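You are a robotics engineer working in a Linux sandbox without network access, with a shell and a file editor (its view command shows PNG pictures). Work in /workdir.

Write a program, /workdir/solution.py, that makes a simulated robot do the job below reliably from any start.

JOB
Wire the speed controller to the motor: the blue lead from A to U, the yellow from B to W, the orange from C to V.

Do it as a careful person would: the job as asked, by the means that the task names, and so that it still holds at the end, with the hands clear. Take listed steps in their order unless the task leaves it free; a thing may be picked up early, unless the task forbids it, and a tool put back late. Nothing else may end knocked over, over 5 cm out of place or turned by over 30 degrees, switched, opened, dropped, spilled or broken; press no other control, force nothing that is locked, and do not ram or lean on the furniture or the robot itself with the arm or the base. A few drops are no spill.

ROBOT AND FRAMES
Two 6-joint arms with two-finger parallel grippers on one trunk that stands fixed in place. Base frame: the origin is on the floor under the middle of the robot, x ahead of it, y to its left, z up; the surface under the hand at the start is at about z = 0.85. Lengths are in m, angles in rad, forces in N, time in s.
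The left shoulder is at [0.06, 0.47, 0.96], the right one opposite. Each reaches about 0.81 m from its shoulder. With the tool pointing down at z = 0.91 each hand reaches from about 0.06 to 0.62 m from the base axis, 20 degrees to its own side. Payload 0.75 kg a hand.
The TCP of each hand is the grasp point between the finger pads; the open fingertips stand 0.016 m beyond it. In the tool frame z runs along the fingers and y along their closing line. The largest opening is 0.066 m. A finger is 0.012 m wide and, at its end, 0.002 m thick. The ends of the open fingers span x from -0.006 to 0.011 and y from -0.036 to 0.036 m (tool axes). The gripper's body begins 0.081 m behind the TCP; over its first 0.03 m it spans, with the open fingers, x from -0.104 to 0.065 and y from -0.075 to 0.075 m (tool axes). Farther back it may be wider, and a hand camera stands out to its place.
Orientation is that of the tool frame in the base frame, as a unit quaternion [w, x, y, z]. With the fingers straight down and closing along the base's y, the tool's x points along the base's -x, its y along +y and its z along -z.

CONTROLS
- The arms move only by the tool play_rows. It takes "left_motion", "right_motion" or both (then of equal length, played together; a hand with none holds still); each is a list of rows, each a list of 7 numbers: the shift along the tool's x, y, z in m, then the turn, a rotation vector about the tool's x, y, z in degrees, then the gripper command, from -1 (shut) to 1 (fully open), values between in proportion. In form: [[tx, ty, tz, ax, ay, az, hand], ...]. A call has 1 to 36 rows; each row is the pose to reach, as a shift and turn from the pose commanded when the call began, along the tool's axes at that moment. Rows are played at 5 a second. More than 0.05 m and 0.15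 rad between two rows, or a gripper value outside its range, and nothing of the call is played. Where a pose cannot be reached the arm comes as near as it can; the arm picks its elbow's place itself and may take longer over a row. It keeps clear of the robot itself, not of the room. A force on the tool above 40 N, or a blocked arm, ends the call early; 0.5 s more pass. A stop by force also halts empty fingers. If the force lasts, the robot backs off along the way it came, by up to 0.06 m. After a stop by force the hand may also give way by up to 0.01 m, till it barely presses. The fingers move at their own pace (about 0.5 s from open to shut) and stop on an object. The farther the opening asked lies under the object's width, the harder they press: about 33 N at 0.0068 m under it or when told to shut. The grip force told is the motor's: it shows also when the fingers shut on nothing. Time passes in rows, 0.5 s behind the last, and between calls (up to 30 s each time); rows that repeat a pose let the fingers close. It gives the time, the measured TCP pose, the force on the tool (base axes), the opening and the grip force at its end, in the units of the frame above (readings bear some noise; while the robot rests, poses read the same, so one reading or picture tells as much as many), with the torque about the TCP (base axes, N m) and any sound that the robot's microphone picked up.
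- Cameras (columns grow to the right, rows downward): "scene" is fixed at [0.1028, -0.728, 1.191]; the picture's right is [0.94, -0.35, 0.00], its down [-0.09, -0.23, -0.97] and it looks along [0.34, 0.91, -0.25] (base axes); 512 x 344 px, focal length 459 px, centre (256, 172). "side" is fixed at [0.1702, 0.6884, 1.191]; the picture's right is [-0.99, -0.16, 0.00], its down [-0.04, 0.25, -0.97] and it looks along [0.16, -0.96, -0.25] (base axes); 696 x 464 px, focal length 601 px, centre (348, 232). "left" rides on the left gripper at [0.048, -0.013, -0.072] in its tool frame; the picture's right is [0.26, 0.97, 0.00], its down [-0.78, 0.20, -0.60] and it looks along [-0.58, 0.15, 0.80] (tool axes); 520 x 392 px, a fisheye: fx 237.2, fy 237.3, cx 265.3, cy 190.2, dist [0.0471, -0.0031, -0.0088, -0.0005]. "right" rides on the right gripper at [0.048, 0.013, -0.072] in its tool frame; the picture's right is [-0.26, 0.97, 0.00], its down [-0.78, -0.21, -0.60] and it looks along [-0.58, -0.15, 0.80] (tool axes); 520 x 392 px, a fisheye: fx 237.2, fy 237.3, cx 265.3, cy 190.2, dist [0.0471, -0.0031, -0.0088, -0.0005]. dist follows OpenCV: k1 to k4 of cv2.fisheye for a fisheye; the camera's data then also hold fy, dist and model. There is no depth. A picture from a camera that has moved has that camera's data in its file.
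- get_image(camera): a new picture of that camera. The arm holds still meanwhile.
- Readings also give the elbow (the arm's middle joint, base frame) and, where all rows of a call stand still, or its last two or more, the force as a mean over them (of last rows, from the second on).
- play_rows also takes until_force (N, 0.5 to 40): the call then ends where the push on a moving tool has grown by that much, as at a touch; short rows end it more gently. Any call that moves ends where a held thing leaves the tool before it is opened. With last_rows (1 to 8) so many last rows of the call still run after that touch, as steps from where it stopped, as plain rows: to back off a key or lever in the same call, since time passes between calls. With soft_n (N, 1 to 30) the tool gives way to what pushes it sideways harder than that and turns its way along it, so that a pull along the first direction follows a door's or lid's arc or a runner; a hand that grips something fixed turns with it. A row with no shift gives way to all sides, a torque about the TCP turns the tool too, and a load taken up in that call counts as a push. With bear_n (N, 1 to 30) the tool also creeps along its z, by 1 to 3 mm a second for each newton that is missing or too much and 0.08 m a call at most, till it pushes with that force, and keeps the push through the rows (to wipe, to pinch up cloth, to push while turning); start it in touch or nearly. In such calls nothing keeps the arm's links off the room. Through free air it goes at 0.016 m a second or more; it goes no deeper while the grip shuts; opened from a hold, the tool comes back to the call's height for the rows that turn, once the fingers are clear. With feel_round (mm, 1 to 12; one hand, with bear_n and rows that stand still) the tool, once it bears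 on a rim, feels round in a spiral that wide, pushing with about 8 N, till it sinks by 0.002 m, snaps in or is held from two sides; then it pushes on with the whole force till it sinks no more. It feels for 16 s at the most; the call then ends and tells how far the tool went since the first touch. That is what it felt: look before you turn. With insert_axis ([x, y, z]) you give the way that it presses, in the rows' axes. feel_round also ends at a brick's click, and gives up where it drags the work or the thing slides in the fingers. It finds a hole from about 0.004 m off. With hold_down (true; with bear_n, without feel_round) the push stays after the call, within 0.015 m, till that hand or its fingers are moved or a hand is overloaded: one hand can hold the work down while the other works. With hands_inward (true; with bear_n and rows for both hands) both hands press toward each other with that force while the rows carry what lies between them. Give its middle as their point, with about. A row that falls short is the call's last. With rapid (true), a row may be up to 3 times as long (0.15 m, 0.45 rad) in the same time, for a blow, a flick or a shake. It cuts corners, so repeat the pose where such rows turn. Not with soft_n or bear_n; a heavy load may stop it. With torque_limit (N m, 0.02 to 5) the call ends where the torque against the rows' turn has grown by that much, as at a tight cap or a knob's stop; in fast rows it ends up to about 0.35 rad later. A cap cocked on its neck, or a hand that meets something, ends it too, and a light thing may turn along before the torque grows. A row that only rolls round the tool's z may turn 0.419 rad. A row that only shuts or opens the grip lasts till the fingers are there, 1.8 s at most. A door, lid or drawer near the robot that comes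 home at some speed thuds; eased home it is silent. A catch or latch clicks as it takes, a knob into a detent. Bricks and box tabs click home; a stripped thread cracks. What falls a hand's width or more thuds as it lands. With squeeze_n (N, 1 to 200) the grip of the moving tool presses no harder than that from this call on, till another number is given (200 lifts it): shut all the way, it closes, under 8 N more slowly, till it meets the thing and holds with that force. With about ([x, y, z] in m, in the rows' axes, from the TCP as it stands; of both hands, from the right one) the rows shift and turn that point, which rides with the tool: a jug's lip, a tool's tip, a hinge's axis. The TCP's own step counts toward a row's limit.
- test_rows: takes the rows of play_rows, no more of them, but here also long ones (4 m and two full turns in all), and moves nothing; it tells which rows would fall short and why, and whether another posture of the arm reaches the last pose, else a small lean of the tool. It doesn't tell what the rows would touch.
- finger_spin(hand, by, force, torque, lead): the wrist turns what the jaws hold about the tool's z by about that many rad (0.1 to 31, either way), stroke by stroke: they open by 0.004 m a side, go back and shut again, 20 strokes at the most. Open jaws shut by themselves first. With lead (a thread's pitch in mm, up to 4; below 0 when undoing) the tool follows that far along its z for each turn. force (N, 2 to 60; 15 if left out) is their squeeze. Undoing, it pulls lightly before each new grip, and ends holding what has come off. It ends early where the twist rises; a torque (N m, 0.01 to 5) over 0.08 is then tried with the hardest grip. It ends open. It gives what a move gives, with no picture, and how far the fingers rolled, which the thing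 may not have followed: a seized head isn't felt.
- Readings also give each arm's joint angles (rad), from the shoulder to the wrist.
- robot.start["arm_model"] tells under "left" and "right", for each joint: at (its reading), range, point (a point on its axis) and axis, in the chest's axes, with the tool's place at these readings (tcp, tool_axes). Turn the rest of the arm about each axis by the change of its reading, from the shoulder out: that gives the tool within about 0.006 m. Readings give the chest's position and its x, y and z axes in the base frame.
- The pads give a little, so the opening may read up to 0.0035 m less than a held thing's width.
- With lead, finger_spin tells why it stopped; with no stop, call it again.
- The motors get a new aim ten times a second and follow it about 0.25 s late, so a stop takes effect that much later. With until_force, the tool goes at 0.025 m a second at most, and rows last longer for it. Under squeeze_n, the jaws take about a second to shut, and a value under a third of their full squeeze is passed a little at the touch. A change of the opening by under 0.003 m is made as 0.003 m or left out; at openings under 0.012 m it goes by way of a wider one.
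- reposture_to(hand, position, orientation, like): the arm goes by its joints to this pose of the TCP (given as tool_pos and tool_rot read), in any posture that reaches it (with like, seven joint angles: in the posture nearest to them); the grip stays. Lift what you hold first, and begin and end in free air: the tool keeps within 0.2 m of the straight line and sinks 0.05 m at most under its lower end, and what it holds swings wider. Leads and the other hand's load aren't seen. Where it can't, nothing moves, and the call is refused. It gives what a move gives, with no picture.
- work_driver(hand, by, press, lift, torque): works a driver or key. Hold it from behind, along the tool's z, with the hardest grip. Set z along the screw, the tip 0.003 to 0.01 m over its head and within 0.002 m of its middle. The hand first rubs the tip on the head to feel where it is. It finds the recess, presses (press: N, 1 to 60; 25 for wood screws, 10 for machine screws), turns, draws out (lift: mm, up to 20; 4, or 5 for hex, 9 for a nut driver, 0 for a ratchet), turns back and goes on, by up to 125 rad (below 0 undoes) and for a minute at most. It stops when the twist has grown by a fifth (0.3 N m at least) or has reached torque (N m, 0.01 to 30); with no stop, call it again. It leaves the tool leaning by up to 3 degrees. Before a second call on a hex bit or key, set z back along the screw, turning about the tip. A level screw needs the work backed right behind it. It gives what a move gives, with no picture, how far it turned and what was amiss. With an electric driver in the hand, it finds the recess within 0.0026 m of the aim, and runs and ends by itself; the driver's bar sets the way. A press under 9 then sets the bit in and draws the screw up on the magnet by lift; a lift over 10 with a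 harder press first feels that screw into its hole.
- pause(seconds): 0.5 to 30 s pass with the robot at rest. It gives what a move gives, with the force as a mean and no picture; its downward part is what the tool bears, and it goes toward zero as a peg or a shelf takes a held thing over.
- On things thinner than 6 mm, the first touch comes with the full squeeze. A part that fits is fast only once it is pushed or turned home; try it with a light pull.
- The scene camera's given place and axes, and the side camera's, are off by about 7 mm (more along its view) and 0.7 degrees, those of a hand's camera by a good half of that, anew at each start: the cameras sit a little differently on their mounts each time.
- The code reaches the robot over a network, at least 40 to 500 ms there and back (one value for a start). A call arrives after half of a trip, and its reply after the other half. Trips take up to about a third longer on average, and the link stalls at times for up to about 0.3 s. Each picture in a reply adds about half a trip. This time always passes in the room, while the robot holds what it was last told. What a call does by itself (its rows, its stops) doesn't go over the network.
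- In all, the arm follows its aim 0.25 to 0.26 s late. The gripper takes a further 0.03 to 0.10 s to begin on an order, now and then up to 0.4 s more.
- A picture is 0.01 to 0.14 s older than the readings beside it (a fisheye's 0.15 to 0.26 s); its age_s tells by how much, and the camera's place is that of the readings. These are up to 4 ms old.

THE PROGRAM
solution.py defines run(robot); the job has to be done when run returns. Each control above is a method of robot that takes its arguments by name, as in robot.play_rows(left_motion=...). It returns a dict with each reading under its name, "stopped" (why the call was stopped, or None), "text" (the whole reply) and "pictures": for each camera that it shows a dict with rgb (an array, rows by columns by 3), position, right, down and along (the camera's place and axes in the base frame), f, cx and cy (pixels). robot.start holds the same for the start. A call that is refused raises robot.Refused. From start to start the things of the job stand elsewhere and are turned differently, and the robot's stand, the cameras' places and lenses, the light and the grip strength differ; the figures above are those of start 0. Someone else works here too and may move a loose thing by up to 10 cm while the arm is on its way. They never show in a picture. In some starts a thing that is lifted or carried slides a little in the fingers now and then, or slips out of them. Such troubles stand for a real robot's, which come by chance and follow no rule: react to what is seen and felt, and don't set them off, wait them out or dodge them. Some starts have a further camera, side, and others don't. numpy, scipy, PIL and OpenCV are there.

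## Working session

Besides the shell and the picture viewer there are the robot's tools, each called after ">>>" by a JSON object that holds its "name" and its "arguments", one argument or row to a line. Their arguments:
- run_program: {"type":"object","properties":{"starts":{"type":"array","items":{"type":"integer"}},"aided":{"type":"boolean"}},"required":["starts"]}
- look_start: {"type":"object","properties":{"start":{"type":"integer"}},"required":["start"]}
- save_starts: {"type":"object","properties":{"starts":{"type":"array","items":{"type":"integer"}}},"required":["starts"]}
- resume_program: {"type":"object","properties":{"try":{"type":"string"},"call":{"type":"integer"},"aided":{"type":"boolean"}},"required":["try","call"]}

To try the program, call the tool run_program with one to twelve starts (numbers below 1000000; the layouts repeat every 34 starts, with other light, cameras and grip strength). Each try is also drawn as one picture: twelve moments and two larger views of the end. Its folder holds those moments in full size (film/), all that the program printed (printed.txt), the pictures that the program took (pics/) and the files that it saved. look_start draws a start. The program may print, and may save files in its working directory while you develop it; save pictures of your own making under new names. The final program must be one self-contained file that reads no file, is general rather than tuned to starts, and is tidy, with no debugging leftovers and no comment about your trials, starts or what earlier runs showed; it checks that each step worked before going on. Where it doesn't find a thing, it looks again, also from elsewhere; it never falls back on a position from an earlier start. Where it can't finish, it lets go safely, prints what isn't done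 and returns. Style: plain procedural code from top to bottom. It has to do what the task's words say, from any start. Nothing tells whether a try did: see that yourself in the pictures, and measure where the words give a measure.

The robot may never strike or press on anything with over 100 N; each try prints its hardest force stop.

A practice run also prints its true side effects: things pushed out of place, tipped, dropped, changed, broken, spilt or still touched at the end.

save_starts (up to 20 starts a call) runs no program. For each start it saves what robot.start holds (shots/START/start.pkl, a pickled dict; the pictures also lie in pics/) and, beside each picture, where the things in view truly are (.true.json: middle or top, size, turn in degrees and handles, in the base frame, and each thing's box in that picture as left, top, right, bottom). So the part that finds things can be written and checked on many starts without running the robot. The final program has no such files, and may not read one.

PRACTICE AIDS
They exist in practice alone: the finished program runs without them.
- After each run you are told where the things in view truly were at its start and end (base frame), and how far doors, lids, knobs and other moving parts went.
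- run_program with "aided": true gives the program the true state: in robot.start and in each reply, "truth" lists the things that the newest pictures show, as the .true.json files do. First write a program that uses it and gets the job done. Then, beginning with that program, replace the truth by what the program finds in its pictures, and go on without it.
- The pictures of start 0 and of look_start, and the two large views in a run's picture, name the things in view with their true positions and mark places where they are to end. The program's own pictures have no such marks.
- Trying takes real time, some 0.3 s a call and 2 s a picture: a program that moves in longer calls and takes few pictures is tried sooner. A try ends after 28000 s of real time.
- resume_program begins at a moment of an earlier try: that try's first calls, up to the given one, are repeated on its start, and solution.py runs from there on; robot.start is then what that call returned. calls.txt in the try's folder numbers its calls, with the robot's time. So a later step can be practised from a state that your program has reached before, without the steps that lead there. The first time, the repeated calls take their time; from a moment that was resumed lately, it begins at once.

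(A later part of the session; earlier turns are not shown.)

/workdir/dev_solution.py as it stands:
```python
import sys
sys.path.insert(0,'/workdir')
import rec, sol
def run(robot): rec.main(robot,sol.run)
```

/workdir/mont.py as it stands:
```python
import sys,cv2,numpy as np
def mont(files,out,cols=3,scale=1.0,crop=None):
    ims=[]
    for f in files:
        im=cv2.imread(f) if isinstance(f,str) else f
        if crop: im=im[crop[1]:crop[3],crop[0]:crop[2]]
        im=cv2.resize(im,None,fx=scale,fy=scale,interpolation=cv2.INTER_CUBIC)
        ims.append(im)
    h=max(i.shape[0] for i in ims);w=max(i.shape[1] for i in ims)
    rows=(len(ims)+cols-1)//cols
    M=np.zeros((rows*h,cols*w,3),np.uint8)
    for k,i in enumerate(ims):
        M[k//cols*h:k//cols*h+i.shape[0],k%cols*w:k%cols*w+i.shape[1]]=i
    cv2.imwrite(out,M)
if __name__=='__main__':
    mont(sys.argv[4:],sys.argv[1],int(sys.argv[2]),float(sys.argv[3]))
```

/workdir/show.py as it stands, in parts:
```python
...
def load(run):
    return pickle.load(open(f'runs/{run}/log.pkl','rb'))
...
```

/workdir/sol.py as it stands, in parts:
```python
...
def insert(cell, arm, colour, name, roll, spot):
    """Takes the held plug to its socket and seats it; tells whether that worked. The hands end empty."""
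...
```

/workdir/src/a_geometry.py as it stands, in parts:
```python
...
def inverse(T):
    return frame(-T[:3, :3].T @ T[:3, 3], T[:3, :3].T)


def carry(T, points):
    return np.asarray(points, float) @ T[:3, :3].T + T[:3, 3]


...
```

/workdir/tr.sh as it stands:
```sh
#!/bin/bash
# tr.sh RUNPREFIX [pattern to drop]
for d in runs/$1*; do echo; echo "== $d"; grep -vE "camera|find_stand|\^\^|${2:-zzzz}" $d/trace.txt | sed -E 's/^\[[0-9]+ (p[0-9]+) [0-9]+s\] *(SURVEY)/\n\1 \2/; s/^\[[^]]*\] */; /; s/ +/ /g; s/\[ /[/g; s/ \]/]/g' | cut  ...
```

```bash
cd /workdir && ls runs | tail -8; cat top.py show.py t19.py t22.py; ./tr.sh 016 "tip|press|push" 160 | cut -c1-900
```

```text
015_start0
015_start20
015_start3
015_start7
016_start0
016_start20
016_start3
016_start7
"""top.py RUN k1 k2 ...: bench maps (stand frame) of survey k; x up, y left"""
import sys,numpy as np,cv2,sol,show
from sol import *
from mont import mont
def bench(v,h=0.004,s=0.0012):
    x,y=np.meshgrid(np.arange(0.06,-0.26,-s),np.arange(0.3,-0.3,-s),indexing='ij')
    P=np.stack([x,y,0*x+h],-1); px=project(v,carry(inverse(v['eye'])@v['L']['stand'],P)).astype(np.float32)
    im=cv2.remap(np.clip(v['colour']**0.8*255,0,255),px,None,cv2.INTER_LINEAR); w=cv2.remap(1-v['hidden'],px,None,cv2.INTER_LINEAR)
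    return im,w/(np.linalg.norm(carry(v['L']['stand'],P)-v['eye'][:3,3],axis=-1)**30+1e-30)
if __name__=='__main__':
    ims=[]; cols=3
    for a in sys.argv[1:]:
        if 'start' in a: run=a; D=show.load(run); F=show.files(run); continue
        for k in (range(len(D['cells'])) if a=='all' else [int(a)]):
            call,col,idx,cell=D['cells'][k]
            parts=[bench(show.view_of(run,D,D['looks'][i]['pic'],F)) for i in idx]
            best=np.argmax([w for _,w in parts],0); im=np.zeros_like(parts[0][0])
            for j,(p,_) in enumerate(parts): im[best==j]=p[best==j]
            im=im[...,::-1].astype(np.uint8).copy(); cv2.putText(im,f"{run[4:]} #{k} {col} {''.join(cell['plugged'])}",(4,260),0,0.5,(255,255,255),1); ims.append(im)
    mont(ims,'v/a.png',cols)
"""show.py RUN p1 p2 ... [-c cols] [-s scale] [-z x0,y0,x1,y1] [-f]: program pictures by index, with fits drawn"""
import sys,glob,json,pickle,numpy as np,cv2,sol
from mont import mont
def files(run): return [f for f in sorted(glob.glob(f'runs/{run}/pics/*.png')) if not f.split('/')[-1].startswith('000_')]
def load(run):
    return pickle.load(open(f'runs/{run}/log.pkl','rb'))
def view_of(run,D,p,F=None):
    f=(F or files(run))[p]; L=[l for l in D['looks'] if l['pic']==p][0]
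    pic=dict(D['start']['pictures'][L['hand']]); pic['rgb']=cv2.imread(f)[...,::-1].copy()
    v=sol.prepare(pic,L['gains']); v['opening']=L['opening']; v['eye']=L['eye']; v['hidden']=sol.hand_mask(v,L['mount'],L['opening']); v['L']=L; v['registered']=L['reg']
    return v
def draw(im,v,T,P,c,s):
    for u in sol.project(v,sol.carry(sol.inverse(v['eye'])@T,P)):
        if np.abs(u).max()<3000: cv2.circle(im,(int(((u[0]+.5)*s-.5)*8),int(((u[1]+.5)*s-.5)*8)),9,c,-1,cv2.LINE_AA,3)
if __name__=='__main__':
    a=sys.argv[1:]; opt=lambda k,d:(a.pop(a.index(k)+1),a.remove(k))[0] if k in a else d
    cols=int(opt('-c',2)); s=float(opt('-s',1.3)); z=opt('-z',None); fits='-f' in a
    if fits: a.remove('-f')
    run=a[0]; D=load(run); F=files(run); ims=[]
    for p in map(int,a[1:]):
        im=cv2.resize(cv2.imread(F[p]),None,fx=s,fy=s,interpolation=cv2.INTER_CUBIC)
        if fits and any(l['pic']==p for l in D['looks']):
            v=view_of(run,D,p,F); L=v['L']
            for a_,b_,_,_ in sol.STAND_EDGES: draw(im,v,L['stand'],sol.between(a_,b_,8),(0,255,0),s)
            for col,pose,share in L['fits']:
                if share>0.3: draw(im,v,pose,sol.plug_outline(sol.carry(sol.inverse(pose),v['eye'][:3,3]))[0],(255,0,255),s)
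        if z: x0,y0,x1,y1=[int(float(t)*s) for t in z.split(',')]; im=im[y0:y1,x0:x1].copy()
        cv2.putText(im,str(p),(4,18),0,0.6,(0,255,255),2); ims.append(im)
    mont(ims,'v/a.png',cols)
import sys,numpy as np,sol,show,cv2
from sol import *
from mont import mont
run=sys.argv[1]; D=show.load(run); F=show.files(run); ims=[]
for k in map(int,sys.argv[2:]):
    call,col,idx,cell=D['cells'][k]
    for i in idx:
        v=show.view_of(run,D,D['looks'][i]['pic'],F); S=inverse(v['L']['stand'])
        print(k,col,v['L']['hand'],v['L']['pic'],round(v['L']['share'],2),[('%d,%d,%d %dd'%(*(S@p)[:3,3]*1000,np.degrees(heading(S@p))),round(float(q),2)) for p,q in lying_plugs(v,col)])
        ims.append(cv2.imread(F[v['L']['pic']]))
mont(ims,'v/a.png',2)
import sys,numpy as np,sol,show,cv2
from sol import *
from mont import mont
ims=[]
for run,k in (('016_start20',3),('016_start20',4),('016_start20',7),('016_start7',7),('016_start0',5),('016_start0',0)):
    D=show.load(run); F=show.files(run); call,col,idx,cell=D['cells'][k]
    for i in idx:
        v=show.view_of(run,D,D['looks'][i]['pic'],F)
        for p,q in sorted(lying_plugs(v,col),key=lambda a:-a[1])[:2]:
            T=inverse(v['eye'])@p; rows=match_plug(v,col,p,2); u=project(v,carry(T,-0.012*X)).astype(int); s=4
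            x0,y0=u-22; im=np.zeros((44,44,3),np.float32); c=cv2.copyMakeBorder(v['colour'],50,50,50,50,0)[y0+50:y0+94,x0+50:x0+94]
            im=cv2.resize(np.clip(c[...,::-1]*255,0,255).astype(np.uint8),None,fx=s,fy=s,interpolation=cv2.INTER_NEAREST)
            for r in rows: cv2.circle(im,tuple(((r[5:7]-(x0,y0)+.5)*s).astype(int)),1,(255,0,255),-1)
            cv2.putText(im,f'{q:.2f} n{len(rows)} {np.median(misfit(v,T,rows)):.1f}',(2,12),0,0.45,(255,255,255),1); ims.append(im)
mont(ims,'v/a.png',8)

== runs/016_start0

p9 SURVEY blue (-79,-115,8 -2d) (-77,-212,7 -3d) stand [454.3 -9.5 5.1]; pick right (-79,-115,8 -2d) (0.26, 0.0); picked True [-1.6 -0.1 -0.9 0.1 89.3 1.6] 0.0109; lay (-66,-10,6 34d)
p16 SURVEY blue (-70,-12,8 38d) (-76,-216,7 -28d) stand [454.4 -7.4 14.1]; pick right (-76,-216,7 -28d) (0.26, 0.0); picked True [-1.7 -0.2 -0.5 0. 59.3 0.4] 0.0105; insert U 0.22 (0.04, -1.3, 0.44, 0.0); seated True
p27 SURVEY blue (-43,-1,9 -12d) stand [453.9 -10.8 -3.6]; pick left (-43,-1,9 -12d) (0.26, 0.0); picked True [1.2 0.4 -0.2 -0. 40. -0.5] 0.0105; insert A -0.22 (0.04, 1.3, 0.6, 0.0); seated True
p38 SURVEY yellow (-59,185,7 -3d) (-87,93,6 -7d) stand [453.5 -10.7 -3.3]; pick left (-87,93,6 -7d) (0.26, 0.0); picked True [-0.5 0.4 -0.1 -0. 22.1 -1.8] 0.0109; lay (-66,-20,6 17d)
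p45 SURVEY yellow (-86,132,8 35d) (-84,-25,6 1d) stand [454. -10.4 -2.4]; pick left (-86,132,8 35d) (0.26, 0.0); picked True [-1.4 0.4 -0.4 -0.1 58.8 -2.9] 0.0105; insert B -0.35 (0.04, 1.3, 0.6, 0.26); seated True
p56 SURVEY yellow (-68,-27,7 -15d) stand [453.3 -8.8 0.2]; pick right (-68,-27,7 -15d) (0.26, 0.0); picked False 0.0257
p64 SURVEY yellow (-83,-45,7 -42d) stand [452.6 -10.8 -1.9]; pick right (-83,-45,7 -42d) (0.26, 0.0); picked True [2.2 -0.5 -0.2 -0. 39.5 -1.2] 0.0105; insert W 0.22 (-0.04, -1.3, 0.6, 0.0); seated True
p75 SURVEY orange (-85,18,7 2d) (-78,-78,7 -3d) stand [451.6 -10.2 -5.7]; pick right (-78,-78,7 -3d) (0.26, 0.0); picked True [-0.6 -0. -0.9 0.2 82.6 4.4] 0.0109; insert V 0.1 (0.04, -1.3, 0.26, 0.0); seated True
p86 SURVEY orange (-87,24,7 31d) stand [451.2 -10.1 -6.9]; pick left (-87,24,7 31d) (0.26, 0.0); picked True [1.8 0.8 -0.6 0.3 50.3 7.7] 0.0109; insert C -0.22 (-0.04, 1.3, 0.44, 0.0); seated True; real 1106 cpu 33
== runs/016_start20

p9 SURVEY blue (-77,-89,8 3d) (-67,-185,8 5d) stand [397.8 -48. -0.4]; pick right (-77,-89,8 3d) (0.26, 0.0); picked True [-2.9 -0.1 -0.9 0.1 92.3 1.1] 0.0107; lay (-96,-10,6 0d)
p16 SURVEY blue (-97,-10,9 14d) (-77,-177,7 -26d) stand [398.1 -46.5 0.8]; pick right (-77,-177,7 -26d) (0.26, 0.0); picked True [-0.6 -0.3 -0.2 -0.1 59.8 -2.3] 0.0107; insert U 0.22 (0.04, -1.3, 0.44, 0.0); seated True
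p27 SURVEY blue (-64,27,8 7d) stand [399.3 -48.5 -12.2]; pick left (-64,27,8 7d) (0.26, 0.0); picked True [0.2 0.5 -0.7 -0. 67.3 -0.6] 0.0109; insert A -0.22 (0.04, 1.3, 0.6, 0.0); seated True
p38 SURVEY yellow (-88,228,6 25d) (-62,135,7 29d) stand [398.2 -48.7 -11.6]; pick left (-62,135,7 29d) (0.26, 0.0); picked True [1.8 0.5 -0.4 0. 40.3 0.9] 0.0107; lay (-126,-1,6 0d)
p45 SURVEY yellow (-120,171,6 39d) (-124,-1,7 -3d) stand [397.9 -49. -13.1]; pick left (-120,171,6 39d) (0.26, 0.0); picked True [-0.6 0.4 -0.4 -0. 53.2 -0.2] 0.0107; insert B -0.35 (0.04, 1.3, 0.44, 0.5); not registered right 0.31 70; seated True
p56 SURVEY yellow (-131,-28,7 -57d) stand [397.5 -49.4 -11.5]; pick right (-131,-28,7 -57d) (0.26, 0.0); picked True [1.2 -0.5 -0.1 -0. 41.2 -0.4] 0.0107; insert W 0.22 (-0.04, -1.3, 0.6, 0.0); not held 0.21 0.0107; not held 0.23 0.0107; seated False
p69 SURVEY yellow (-49,-105,8 -12d) stand [396.4 -52.2 -14.9]; pick right (-49,-105,8 -12d) (0.26, 0.0); picked True [-2.4 0. -0.3 0.1 71.5 1.9] 0.0107; insert W 0.22 (-0.04, -1.3, 0.6, 0.0); seated True
p80 SURVEY orange (-101,49,6 26d) (-20,-51,7 2d) stand [396.9 -52.1 -11.8]; pick left (-101,49,6 26d) (0.26, 0.0); picked True [-1.4 0.2 -0.4 0.1 78.3 1.4] 0.0107; insert C -0.22 (-0.04, 1.3, 0.44, 0.0); !! play_rows stopped in row 6 (left hand): the arm was blocked; the commanded pose is now the measured one None []; seated False; not registered right 0.55 153
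p97 SURVEY orange (-12,66,7 4d) (-15,-78,4 -18d) stand [371.9 -25. -14.6]; pick right (-12,66,7 4d) (0.44, 0.0); !! play_rows stopped in row 10 (right hand): the force on the tool passed its limit at 47 N (the readings are from after the stop); the commanded pose is now ; move failed right (-14,49,18 -175d) pick; refind failed 0.003 0.19; picked False 0.0243
p104 SURVEY orange (-25,66,7 173d) (-14,-71,7 -12d) stand [372.7 -24.9 -14.7]; pick right (-14,-71,7 -12d) (0.26, 0.33); !! play_rows stopped in row 7 (right hand): the force on the tool passed its limit at 46 N (the readings are from after the stop); the commanded pose is now t; move failed right (-37,-72,18 162d) pick; refind failed 0.003 0.25; picked False 0.0264
p110 SURVEY orange (-24,66,7 174d) (-17,-77,5 -19d) stand [373. -25.2 -12.]; pick right (-17,-77,5 -19d) (0.26, 0.17); !! play_rows stopped in row 5 (right hand): the force on the tool passed its limit at 51 N (the readings are from after the stop); the commanded pose is now t; move failed right (-37,-69,18 163d) pick; refind failed 0.003 0.94; picked False 0.0246
p116 SURVEY orange (-25,66,7 175d) (-20,-75,6 -15d) stand [374. -24.9 -14.5]; pick right (-20,-75,6 -15d) (0.26, 0.0); !! play_rows stopped in row 6 (right hand): the force on the tool passed its limit at 49 N (the readings are from after the stop); the commanded pose is now t; move failed right (-41,-66,19 165d) pick; refind failed 0.003 0.1; picked False 0.0246
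p122 SURVEY orange (-25,65,8 177d) (-19,-71,7 -11d) stand [374.7 -24.6 -18.2]; pick right (-19,-71,7 -11d) (0.26, 0.0)Traceback (most recent call last): File "/workdir/rec.py", line 91, in main try: f(Rec(robot)) File "/workdir/sol.py", line 1228, in run wire(cell, colour) File "/workdir/sol.py", line 1217, in wire if views is None or not next_step(cell, views, colour): File "/workdir/rec.py", line 28, in g r=f(*a,**k) File "/workdir/sol.py", line 1207, in next_step plug_in(cell, colour, *min(ready)[1:]) File "/workdir/sol.py", line 1172, in plug_in if not pick(cell, arm, colour, plug, grip): File "/workdir/rec.py", line 28, in g r=f(*a,**k) File "/workdir/sol.py", line 960, in pick plug = refind_plug(look(cell, arm), colour, plug, spread) if move(cell, arm, grasp(height)) else None File "/workdir/rec.py", line 28, in g r=f(*a,**k) File "/workdir/sol.py", line 723, in look view = take_pi
== runs/016_start3

p9 SURVEY blue (-39,-131,8 -5d) (-47,-225,8 -4d) stand [444.9 23.7 27.3]; pick right (-39,-131,8 -5d) (0.26, 0.0); picked True [-2.3 -0.3 -0.1 -0.2 51. -4.8] 0.0106; lay (-66,-7,6 -0d)
p16 SURVEY blue (-68,-6,9 8d) (-70,-183,7 -35d) stand [444.4 21.8 30.3]; pick right (-70,-183,7 -35d) (0.26, 0.0); picked True [2.2 -0.4 -0.4 0. 39.4 0.3] 0.0108; insert U 0.22 (0.04, -1.3, 0.44, 0.0); seated True
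p26 SURVEY blue (-67,-3,8 5d) stand [442.5 22.3 21.9]; pick left (-67,-3,8 5d) (0.26, 0.0); picked True [0.9 0.8 -0.3 0.2 42.5 6.3] 0.0108; insert A -0.22 (0.04, 1.3, 0.6, 0.0); seated True
p36 SURVEY yellow (-68,188,8 12d) (-49,93,7 12d) stand [439.6 20. 20.8]; pick left (-49,93,7 12d) (0.26, 0.0); not registered left 0.54 35; picked True [-2.1 -0.1 -0.8 0.1 75.6 1.6] 0.0108; lay (-147,40,6 0d); not registered left 0.19 139; not registered right 0.21 147
p46 SURVEY yellow (19,191,7 -2d) (-76,68,7 -39d) stand [401.1 13.4 278.6]; pick left (19,191,7 -2d) (0.26, -0.17); picked True [-1.1 0.9 -1.8 -169.7 66.7 -0.4] 0.0108; insert B -0.35 (0.04, 1.3, 0.6, 0.26); not registered right 0.51 80; seated True
p61 SURVEY yellow (-44,66,8 35d) stand [400.7 14.1 275.2]; pick right (-44,66,8 35d) (0.26, 0.0); picked True [-0.5 0.1 -0.2 0. 28. 2.1] 0.0108; insert W 0.22 (-0.04, -1.3, 0.6, 0.0); not registered right 0.35 83; not registered left 0.42 52; seated False
p82 SURVEY yellow (-32,-90,8 -33d) stand [381.1 -2.8 390.5]; pick right (-32,-90,8 -33d) (0.26, 0.0); not registered right 0.53 32; picked True [-3.2 0.2 -0.1 -0.2 163.4 -2.9] 0.0108; insert W 0.1 (-0.04, -1.3, 0.26, -0.5); not registered right 0.5 32; not registered right 0.5 30; not registered right 0.41 29; not registered right 0.38 29; not registered right 0.5 34; not registered right 0.43 28; seated False
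p102 SURVEY yellow (-22,-113,7 -20d) stand [381. -7.6 400.3]; pick right (-22,-113,7 -20d) (0.26, 0.0); not registered right 0.5 28; not registered right 0.53 36; picked True [-2.2 -0.1 -0.5 0.2 65.3 4.1] 0.0108; insert W 0.1 (-0.04, -1.3, 0.26, -0.5); not registered right 0.52 58; seated False
p110 SURVEY yellow (-44,-124,8 -17d) stand [385.7 -24. 416.7]; pick right (-44,-124,8 -17d) (0.26, 0.0); picked True [-2. -0. -0.6 -0. 63. -1.2] 0.0108; insert W 0.22 (-0.04, -1.3, 0.6, 0.0)Traceback (most recent call last): File "/workdir/rec.py", line 91, in main try: f(Rec(robot)) File "/workdir/sol.py", line 1228, in run wire(cell, colour) File "/workdir/sol.py", line 1217, in wire if views is None or not next_step(cell, views, colour): File "/workdir/rec.py", line 28, in g r=f(*a,**k) File "/workdir/sol.py", line 1207, in next_step plug_in(cell, colour, *min(ready)[1:]) File "/workdir/sol.py", line 1174, in plug_in elif insert(cell, arm, colour, name, *plan[1:]): File "/workdir/rec.py", line 28, in g r=f(*a,**k) File "/workdir/sol.py", line 1103, in insert File "/workdir/rec.py", line 28, in g r=f(*a,**k) if not glide(cell, arm, force * axes[:, 0], [centre @ rock @ inverse(pivot) fo
== runs/016_start7

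p9 SURVEY blue (-48,-106,8 -7d) (-52,-202,7 -9d) stand [399.9 41.6 24.7]; pick right (-48,-106,8 -7d) (0.26, 0.0); picked True [-1.3 -0.6 -0.9 -0.2 71.9 -4.8] 0.0107; lay (-66,-8,6 17d)
p16 SURVEY blue (-71,-5,8 35d) (-52,-206,7 -27d) stand [400.3 39.9 25.1]; pick right (-52,-206,7 -27d) (0.26, 0.0); picked True [-1. -0.7 -0.6 -0.2 59.4 -5.1] 0.0107; insert U 0.22 (0.04, -1.3, 0.44, 0.0); seated True
p27 SURVEY blue (-46,9,8 -10d) stand [397.6 37.3 2.6]; pick left (-46,9,8 -10d) (0.26, 0.0); picked True [-2.1 0.4 -0.2 0.1 56.2 1.9] 0.0108; insert A -0.22 (0.04, 1.3, 0.6, 0.0); seated True
p38 SURVEY yellow (-132,243,6 151d) (-87,221,5 -25d) stand [396.7 38.3 -1.9]; pick left (-87,221,5 -25d) (0.26, 0.0); picked True [-1.9 0.2 -0.6 -0. 60.3 -1.] 0.0107; lay (-147,59,6 0d)
p45 SURVEY yellow (-124,109,8 55d) stand [397.5 37.9 -6.8]; pick left (-124,109,8 55d) (0.26, 0.0); refind failed 0.003 0.98; picked False 0.0264
p50 SURVEY yellow (-124,110,7 54d) stand [397.9 38.2 -5.2]; pick left (-124,110,7 54d) (0.26, 0.0); refind failed 0.003 0.6; picked False 0.0265
p55 SURVEY yellow stand [398.1 38.3 -5.]; NOTHING TO TRY
p57 SURVEY orange (-99,30,6 8d) (-74,-70,7 -5d) stand [397.8 38.2 -3.9]; pick left (-99,30,6 8d) (0.26, 0.0); refind failed 0.003 0.29; picked False 0.0267
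p64 SURVEY orange (-99,30,6 7d) (-74,-70,7 -5d) stand [398. 40. 0.1]; pick left (-99,30,6 7d) (0.26, 0.0); not held 0.29 0.0107; picked False 0.0107
p71 SURVEY orange (-99,31,7 6d) (-74,-70,7 -5d) stand [397.8 40.9 1.]; pick left (-99,31,7 6d) (0.26, 0.0); refind failed 0.003 0.19; picked False 0.0268
p77 SURVEY orange (-100,31,7 6d) (-74,-70,7 -5d) stand [397.6 41.4 0.8]; pick left (-100,31,7 6d) (0.26, 0.0); !! play_rows stopped in row 3 (left hand): the held thing left the tool; the commanded pose is now the measured one None []; move failed left (-110,29,33 -176d) pick; refind failed 0.003 0.25; picked False 0.0256
p84 SURVEY orange (-100,29,6 3d) (-74,-69,7 -5d) stand [397.6 41.5 0.7]; pick left (-100,29,6 3d) (0.26, 0.0); refind failed 0.003 0.27; picked False 0.0264
p91 SURVEY orange (-98,20,6 -0d) (-74,-70,7 -5d) stand [397. 41.6 1.8]; pick left (-98,20,6 -0d) (0.26, 0.0); picked True [-0.9 0.9 -0.8 -0. 66.8 -0.3] 0.0107; insert C -0.22 (-0.04, 1.3, 0.44, 0.0); seated False; real 984 cpu 41
```

View /workdir/start0/pics/000_side.png

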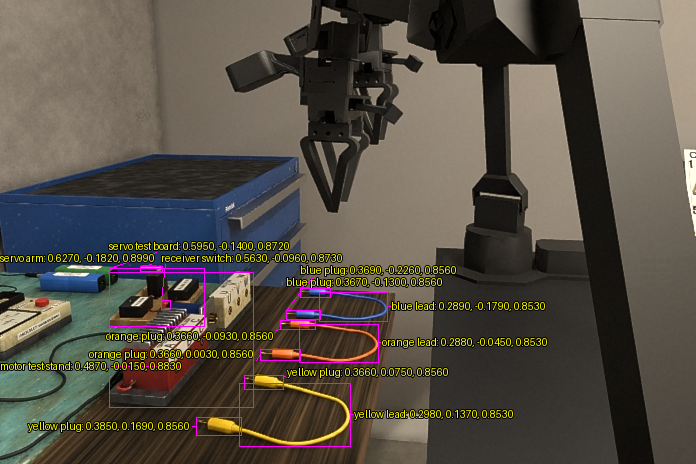

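```bash
cd /workdir && python3 top.py 016_start0 0 2 3 5 7 8 016_start20 7 016_start3 3 016_start7 7
```

```text
(no output)
```

View /workdir/v/a.png

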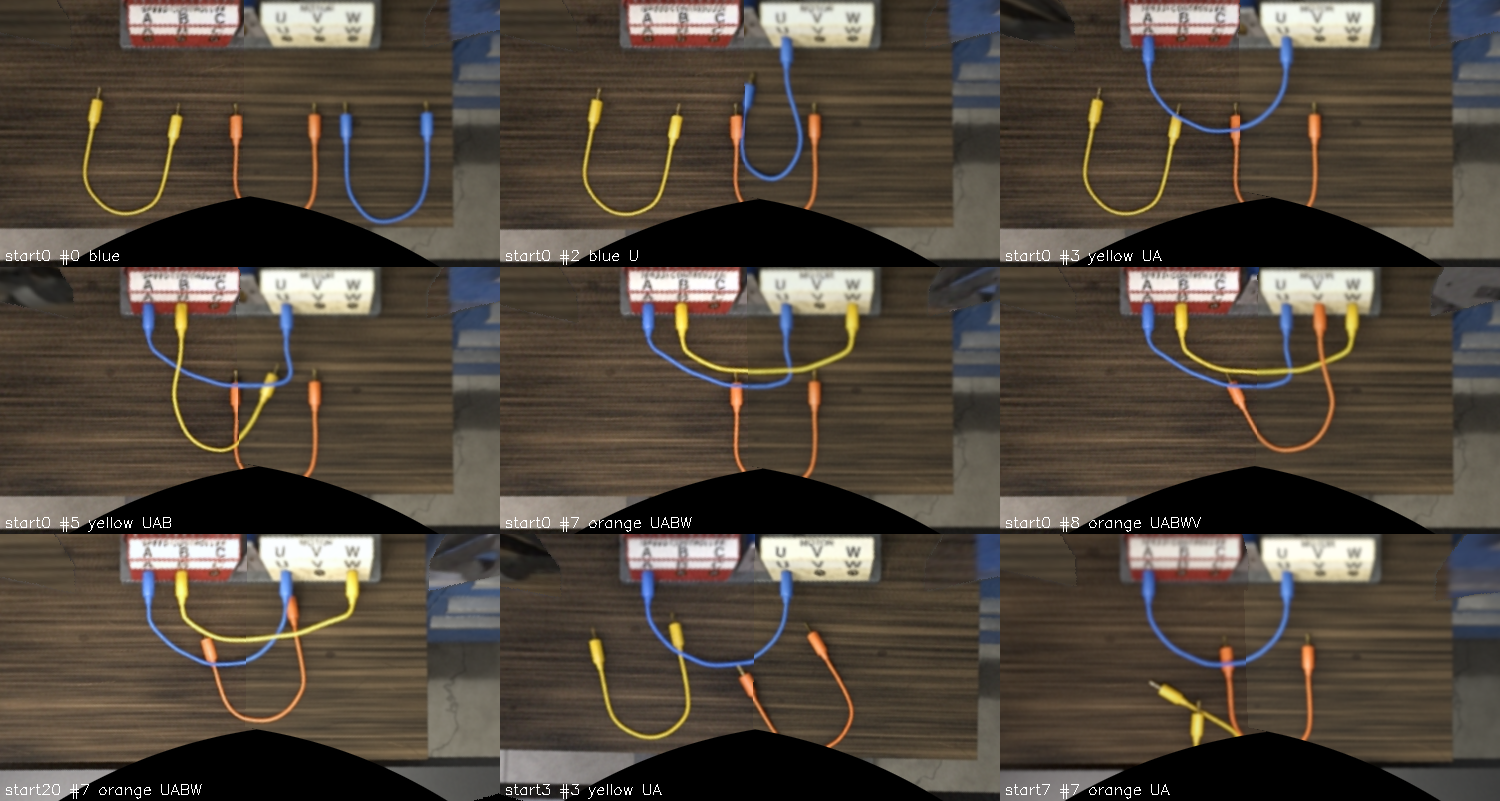

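```bash
cd /workdir && tail -14 runs/016_start0/trace.txt | cut -c1-220; ls runs/016_start0 runs/016_start0/film; python3 - <<'E'
import pickle,numpy as np,sol
np.set_printoptions(precision=0,suppress=True,linewidth=200)
D=pickle.load(open('runs/016_start0/log.pkl','rb'))
S=sol.inverse(D['looks'][-1]['stand'])
for n in D['notes'][-12:]:
    c=D['calls'][n['call']-1][2]
    print(n['call'],round(c['time']),n['hand'],sol.carry(S@n['tool'],sol.TIP_BACK)*1000,np.array(c[n['hand']+'_force']),c[n['hand']+'_grip_width'])
import glob
for r in sorted(glob.glob('runs/01[0-6]*')):
    try: D=pickle.load(open(r+'/log.pkl','rb')); print(r,D.get('truth') is not None,len(D['looks']),end='; ')
    except Exception as e: pass
E
```

```text
[259 p80 429s]   insert V 0.1 (0.04, -1.3, 0.26, 0.0)
[267 p82 441s]       press True [12.6 -7.6 26.1] [11.4 40.1 59.7]
[271 p84 447s]       tip [ 0.9  0.5 -2.6]  sh 0.56 32 [-7.3 -6.  -1.8]
[275 p84 461s]       push True 3.7F-6,-1,0 8.6F-9,0,-4 14.6F-10,2,-5 14.6F-1,3,-1 helper [-0.6 -0.3  0.1]
[279 p84 467s]     seated True
[284 p86 474s] SURVEY orange (-87,24,7 31d) stand [451.2 -10.1  -6.9]
[284 p86 474s]   pick left (-87,24,7 31d) (0.26, 0.0)
[294 p90 488s]     picked True [ 1.8  0.8 -0.6  0.3 50.3  7.7] 0.0109
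[294 p90 488s]   insert C -0.22 (-0.04, 1.3, 0.44, 0.0)
[302 p92 502s]       press True [11.5  4.7 31.6] [ 12.3 -40.6  57.9]
[306 p94 507s]       tip [ 4.  -1.5 -2.2]  sh 0.77 42 [-6.5  6.2 -0.9]
[310 p94 522s]       push True 4.5F-6,-1,-3 7.3F-12,0,-4 11.2F-15,0,-5 11.1F-7,4,4 helper [ 0. -0.  0.]
[314 p94 528s]     seated True
[317 p94 537s] real 1106 cpu 33
runs/016_start0:
calls.txt
film
film.png
log.pkl
pics
printed.txt
solution.py
trace.txt

runs/016_start0/film:
00_0s.png
01_27s.png
02_52s.png
03_78s.png
04_101s.png
05_134s.png
06_180s.png
07_227s.png
08_283s.png
09_351s.png
10_436s.png
11_537s.png
305 507 left [-30.  47.  25.] [-6.  6. -1.] 0.0109
307 512 left [-25.  49.  25.] [-6. -1. -3.] 0.0109
308 516 left [-22.  49.  26.] [-12.   0.  -4.] 0.0109
309 520 left [-18.  49.  25.] [-15.   0.  -5.] 0.0109
310 522 left [-18.  49.  26.] [-7.  4.  4.] 0.0109
311 523 left [-16.  50.  25.] [-4.  2.  0.] 0.0205
312 525 left [-28.  52.  69.] [ 0. -1. -3.] 0.0208
313 527 right [ 11. -41.  58.] [-2. -2. -1.] 0.0
314 528 right [  5. -62. 136.] [ 0.  1. -3.] 0.0
315 530 left [-37.  45.  97.] [ 0. -5. -2.] 0.0211
316 533 left [-150.  344.  203.] [ 3. -3.  2.] 0.0208
317 537 right [-146. -321.  200.] [4. 2. 0.] 0.0
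runs/010_start0 True 23; runs/011_start0 True 112; runs/011_start7 True 144; runs/012_start0 True 112; runs/012_start7 True 107; runs/013_start0 True 286; runs/013_start20 True 233; runs/013_start25 True 122; runs/013_start7 True 393; runs/014_start0 True 62; runs/014_start20 True 66; runs/014_start3 True 66; runs/014_start7 True 39; runs/015_start0 True 70; runs/015_start20 True 49; runs/015_start3 True 38; runs/015_start7 True 37; runs/016_start0 False 90; runs/016_start20 False 117; runs/016_start3 False 114; runs/016_start7 False 105; 
```

```bash
cd /workdir && python3 show.py 016_start0 92 93 94 -c 3 -s 1.0 && cp v/a.png v/b.png; cat runs/016_start0/printed.txt | tail -12; python3 - <<'E'
import cv2,numpy as np
a=cv2.imread('runs/016_start0/film/10_436s.png'); b=cv2.imread('runs/016_start0/film/11_537s.png'); print(a.shape)
c=cv2.imread('v/b.png'); t=np.hstack([a,b]); s=c.shape[1]/t.shape[1]; t=cv2.resize(t,(c.shape[1],int(t.shape[0]*s)))
cv2.imwrite('v/a.png',np.vstack([c,t]))
E
```

```text
All three leads are plugged in.
(400, 640, 3)
```

View /workdir/v/a.png

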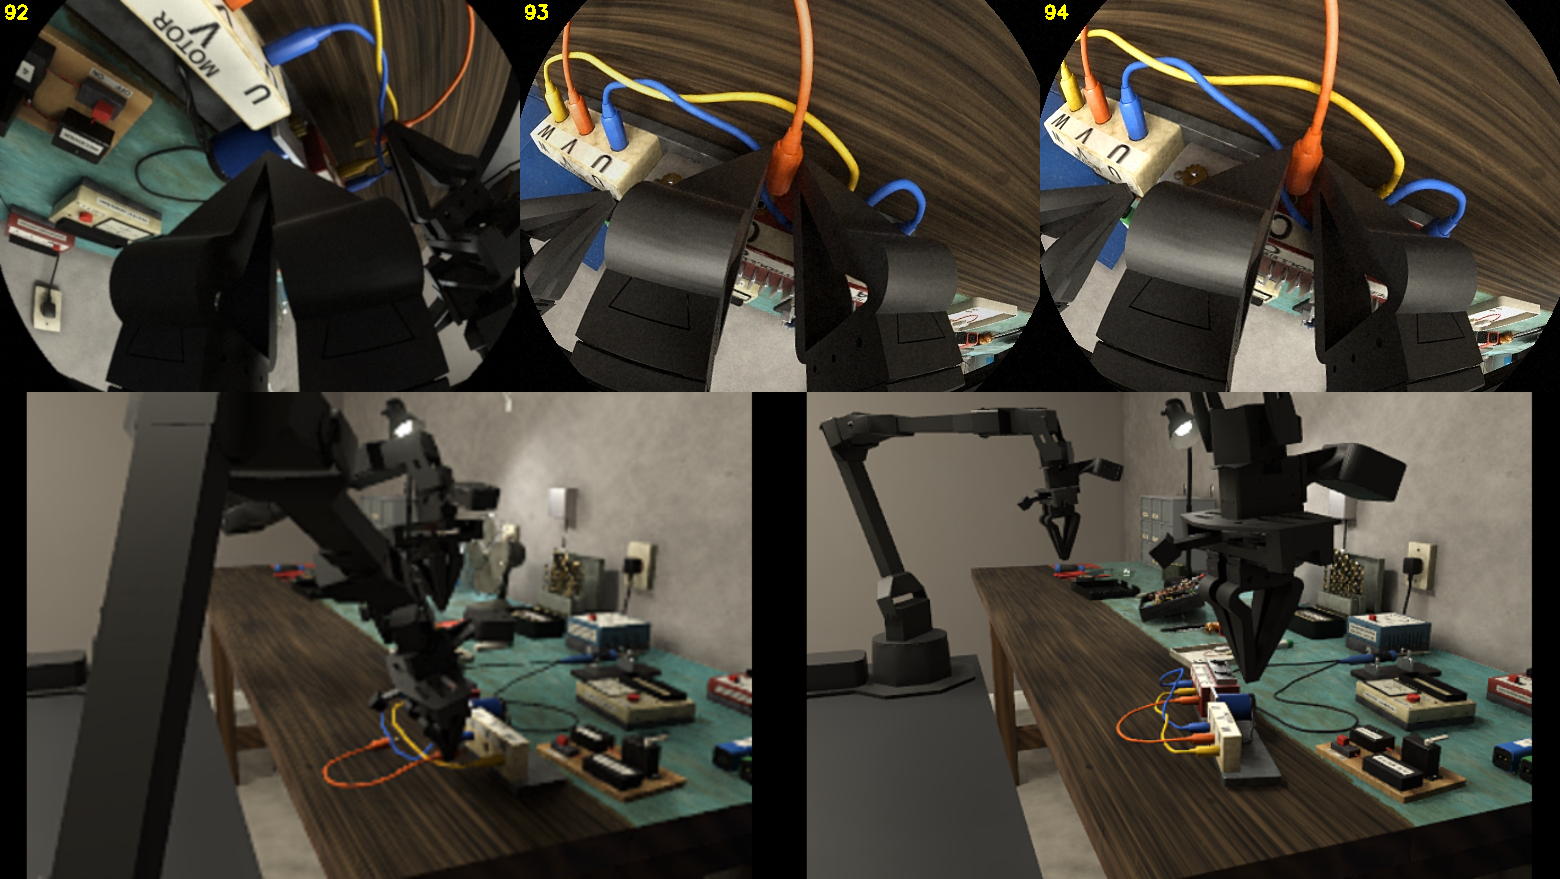

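```bash
cd /workdir && tail -10 runs/016_start0/calls.txt | cut -c1-120; cat > solution.py <<'E'
import pickle,sys,cv2,numpy as np
sys.path.insert(0,'/workdir')
def run(robot):
    D=pickle.load(open('/workdir/runs/016_start0/log.pkl','rb'))
    def snap(tag):
        r=[robot.get_image(camera=c) for c in ('scene','left','right')]
        print(tag,[(np.round(t['centre'],3).tolist(),t['yaw']) for t in r[0]['truth'] if 'stand' in t['name']])
    snap('start')
    for k,(n,a,_) in enumerate(D['calls'][310:]):
        r=getattr(robot,n)(**a); snap(311+k)
E
```

```text
308 515.9 s play_rows
309 519.9 s play_rows
310 521.7 s play_rows
311 523.1 s play_rows
312 524.9 s play_rows
313 526.9 s play_rows
314 528.5 s play_rows
315 529.8 s play_rows
316 533.0 s play_rows
317 537.0 s play_rows
```

>>> {"name": "resume_program", "arguments": {
  "try": "016_start0",
  "call": 310,
  "aided": true
}}

```text
start 0: the program ran to its end; ended at 541 s after 31 calls; force stops 0; side effects: none; picture: runs/017_start0/film.png
truly, at the start (base frame, m): yellow lead middle [0.298, 0.137, 0.853]; yellow plug middle [0.385, 0.169, 0.856], turned -101.0 degrees; yellow plug middle [0.366, 0.075, 0.856], turned -101.0 degrees; orange lead middle [0.288, -0.045, 0.853]; orange plug middle [0.366, 0.003, 0.856], turned -90.0 degrees; orange plug middle [0.366, -0.093, 0.856], turned -90.0 degrees; blue lead middle [0.289, -0.179, 0.853]; blue plug middle [0.367, -0.13, 0.856], turned -89.0 degrees; blue plug middle [0.369, -0.226, 0.856], turned -89.0 degrees; motor test stand middle [0.487, -0.015, 0.883], turned -90.0 degrees; receiver switch middle [0.563, -0.096, 0.873], slid to 0.0 (shut 0.0, open 0.01); servo test board middle [0.595, -0.14, 0.872], turned -84.0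 degrees; servo arm middle [0.627, -0.182, 0.899], turned to -0.0 degrees (shut -50.0, open 50.0)
truly, at the end (base frame, m): yellow lead middle [0.374, 0.022, 0.88]; yellow plug middle [0.443, 0.11, 0.882], turned -104.0 degrees; yellow plug middle [0.389, -0.09, 0.882], turned -106.0 degrees; orange lead middle [0.344, 0.029, 0.876]; orange plug middle [0.434, 0.076, 0.882], turned -105.0 degrees; orange plug middle [0.399, -0.056, 0.882], turned -105.0 degrees; blue lead middle [0.401, 0.074, 0.9]; blue plug middle [0.452, 0.145, 0.882], turned -105.0 degrees; blue plug middle [0.408, -0.021, 0.882], turned -105.0 degrees; spares tray middle [0.59, 0.365, 0.857], turned -87.0 degrees; motor test stand middle [0.461, 0.017, 0.883], turned -105.0 degrees; new battery plug middle [0.626, 0.398, 0.856], turned -90.0 degrees; new charge port middle [0.637, 0.337, 0.86], turned -87.0 degrees; servo arm middle [0.627, -0.182, 0.899], turned to -0.0 degrees (shut -50.0, open 50.0); receiver switch middle [0.563, -0.096, 0.873], slid to 0.0 (shut 0.0, open 0.01); servo test board middle [0.595, -0.14, 0.872], turned -84.0 degrees
truly, parts that move: receiver switch slides from 0 (shut) to 10 (open) mm: 0 at the start, 0 to 0 on the way, 0 at the end; servo arm turns from -50 (shut) to 50 (open) degrees: -0 at the start, -0 to -0 on the way, -0 at the end; tester button slides from 0 (shut) to 3 (open) mm: -0 at the start, -0 to -0 on the way, -0 at the end
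start [([0.487, -0.015, 0.883], -90.0)]
311 [([0.487, -0.015, 0.883], -90.0)]
312 [([0.487, -0.015, 0.883], -90.0)]
313 [([0.487, -0.015, 0.883], -90.0)]
314 [([0.487, -0.015, 0.883], -90.0)]
315 [([0.487, -0.015, 0.883], -90.0)]
316 [([0.461, 0.017, 0.883], -105.0)]
317 [([0.461, 0.017, 0.883], -105.0)]
```

```bash
cd /workdir && cp dev_solution.py solution.py; ls runs/017_start0/pics | head -30; python3 - <<'E'
import cv2,glob,numpy as np
from mont import mont
F=[f for f in sorted(glob.glob('runs/017_start0/pics/*.png')) if not f.split('/')[-1].startswith('000_')]
print(len(F))
ims=[]
for k in (1,2,5):
    for j in range(3):
        im=cv2.imread(F[3*k+j])
        if j==0: im=cv2.resize(im[130:300,190:415],(520,392),interpolation=cv2.INTER_CUBIC)
        ims.append(im)
mont(ims,'v/a.png',3)
E
```

```text
356_scene.json
356_scene.png
357_left.json
357_left.png
358_right.json
358_right.png
360_scene.json
360_scene.png
361_left.json
361_left.png
362_right.json
362_right.png
364_scene.json
364_scene.png
365_left.json
365_left.png
366_right.json
366_right.png
368_scene.json
368_scene.png
369_left.json
369_left.png
370_right.json
370_right.png
372_scene.json
372_scene.png
373_left.json
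373_left.png
374_right.json
374_right.png
24
```

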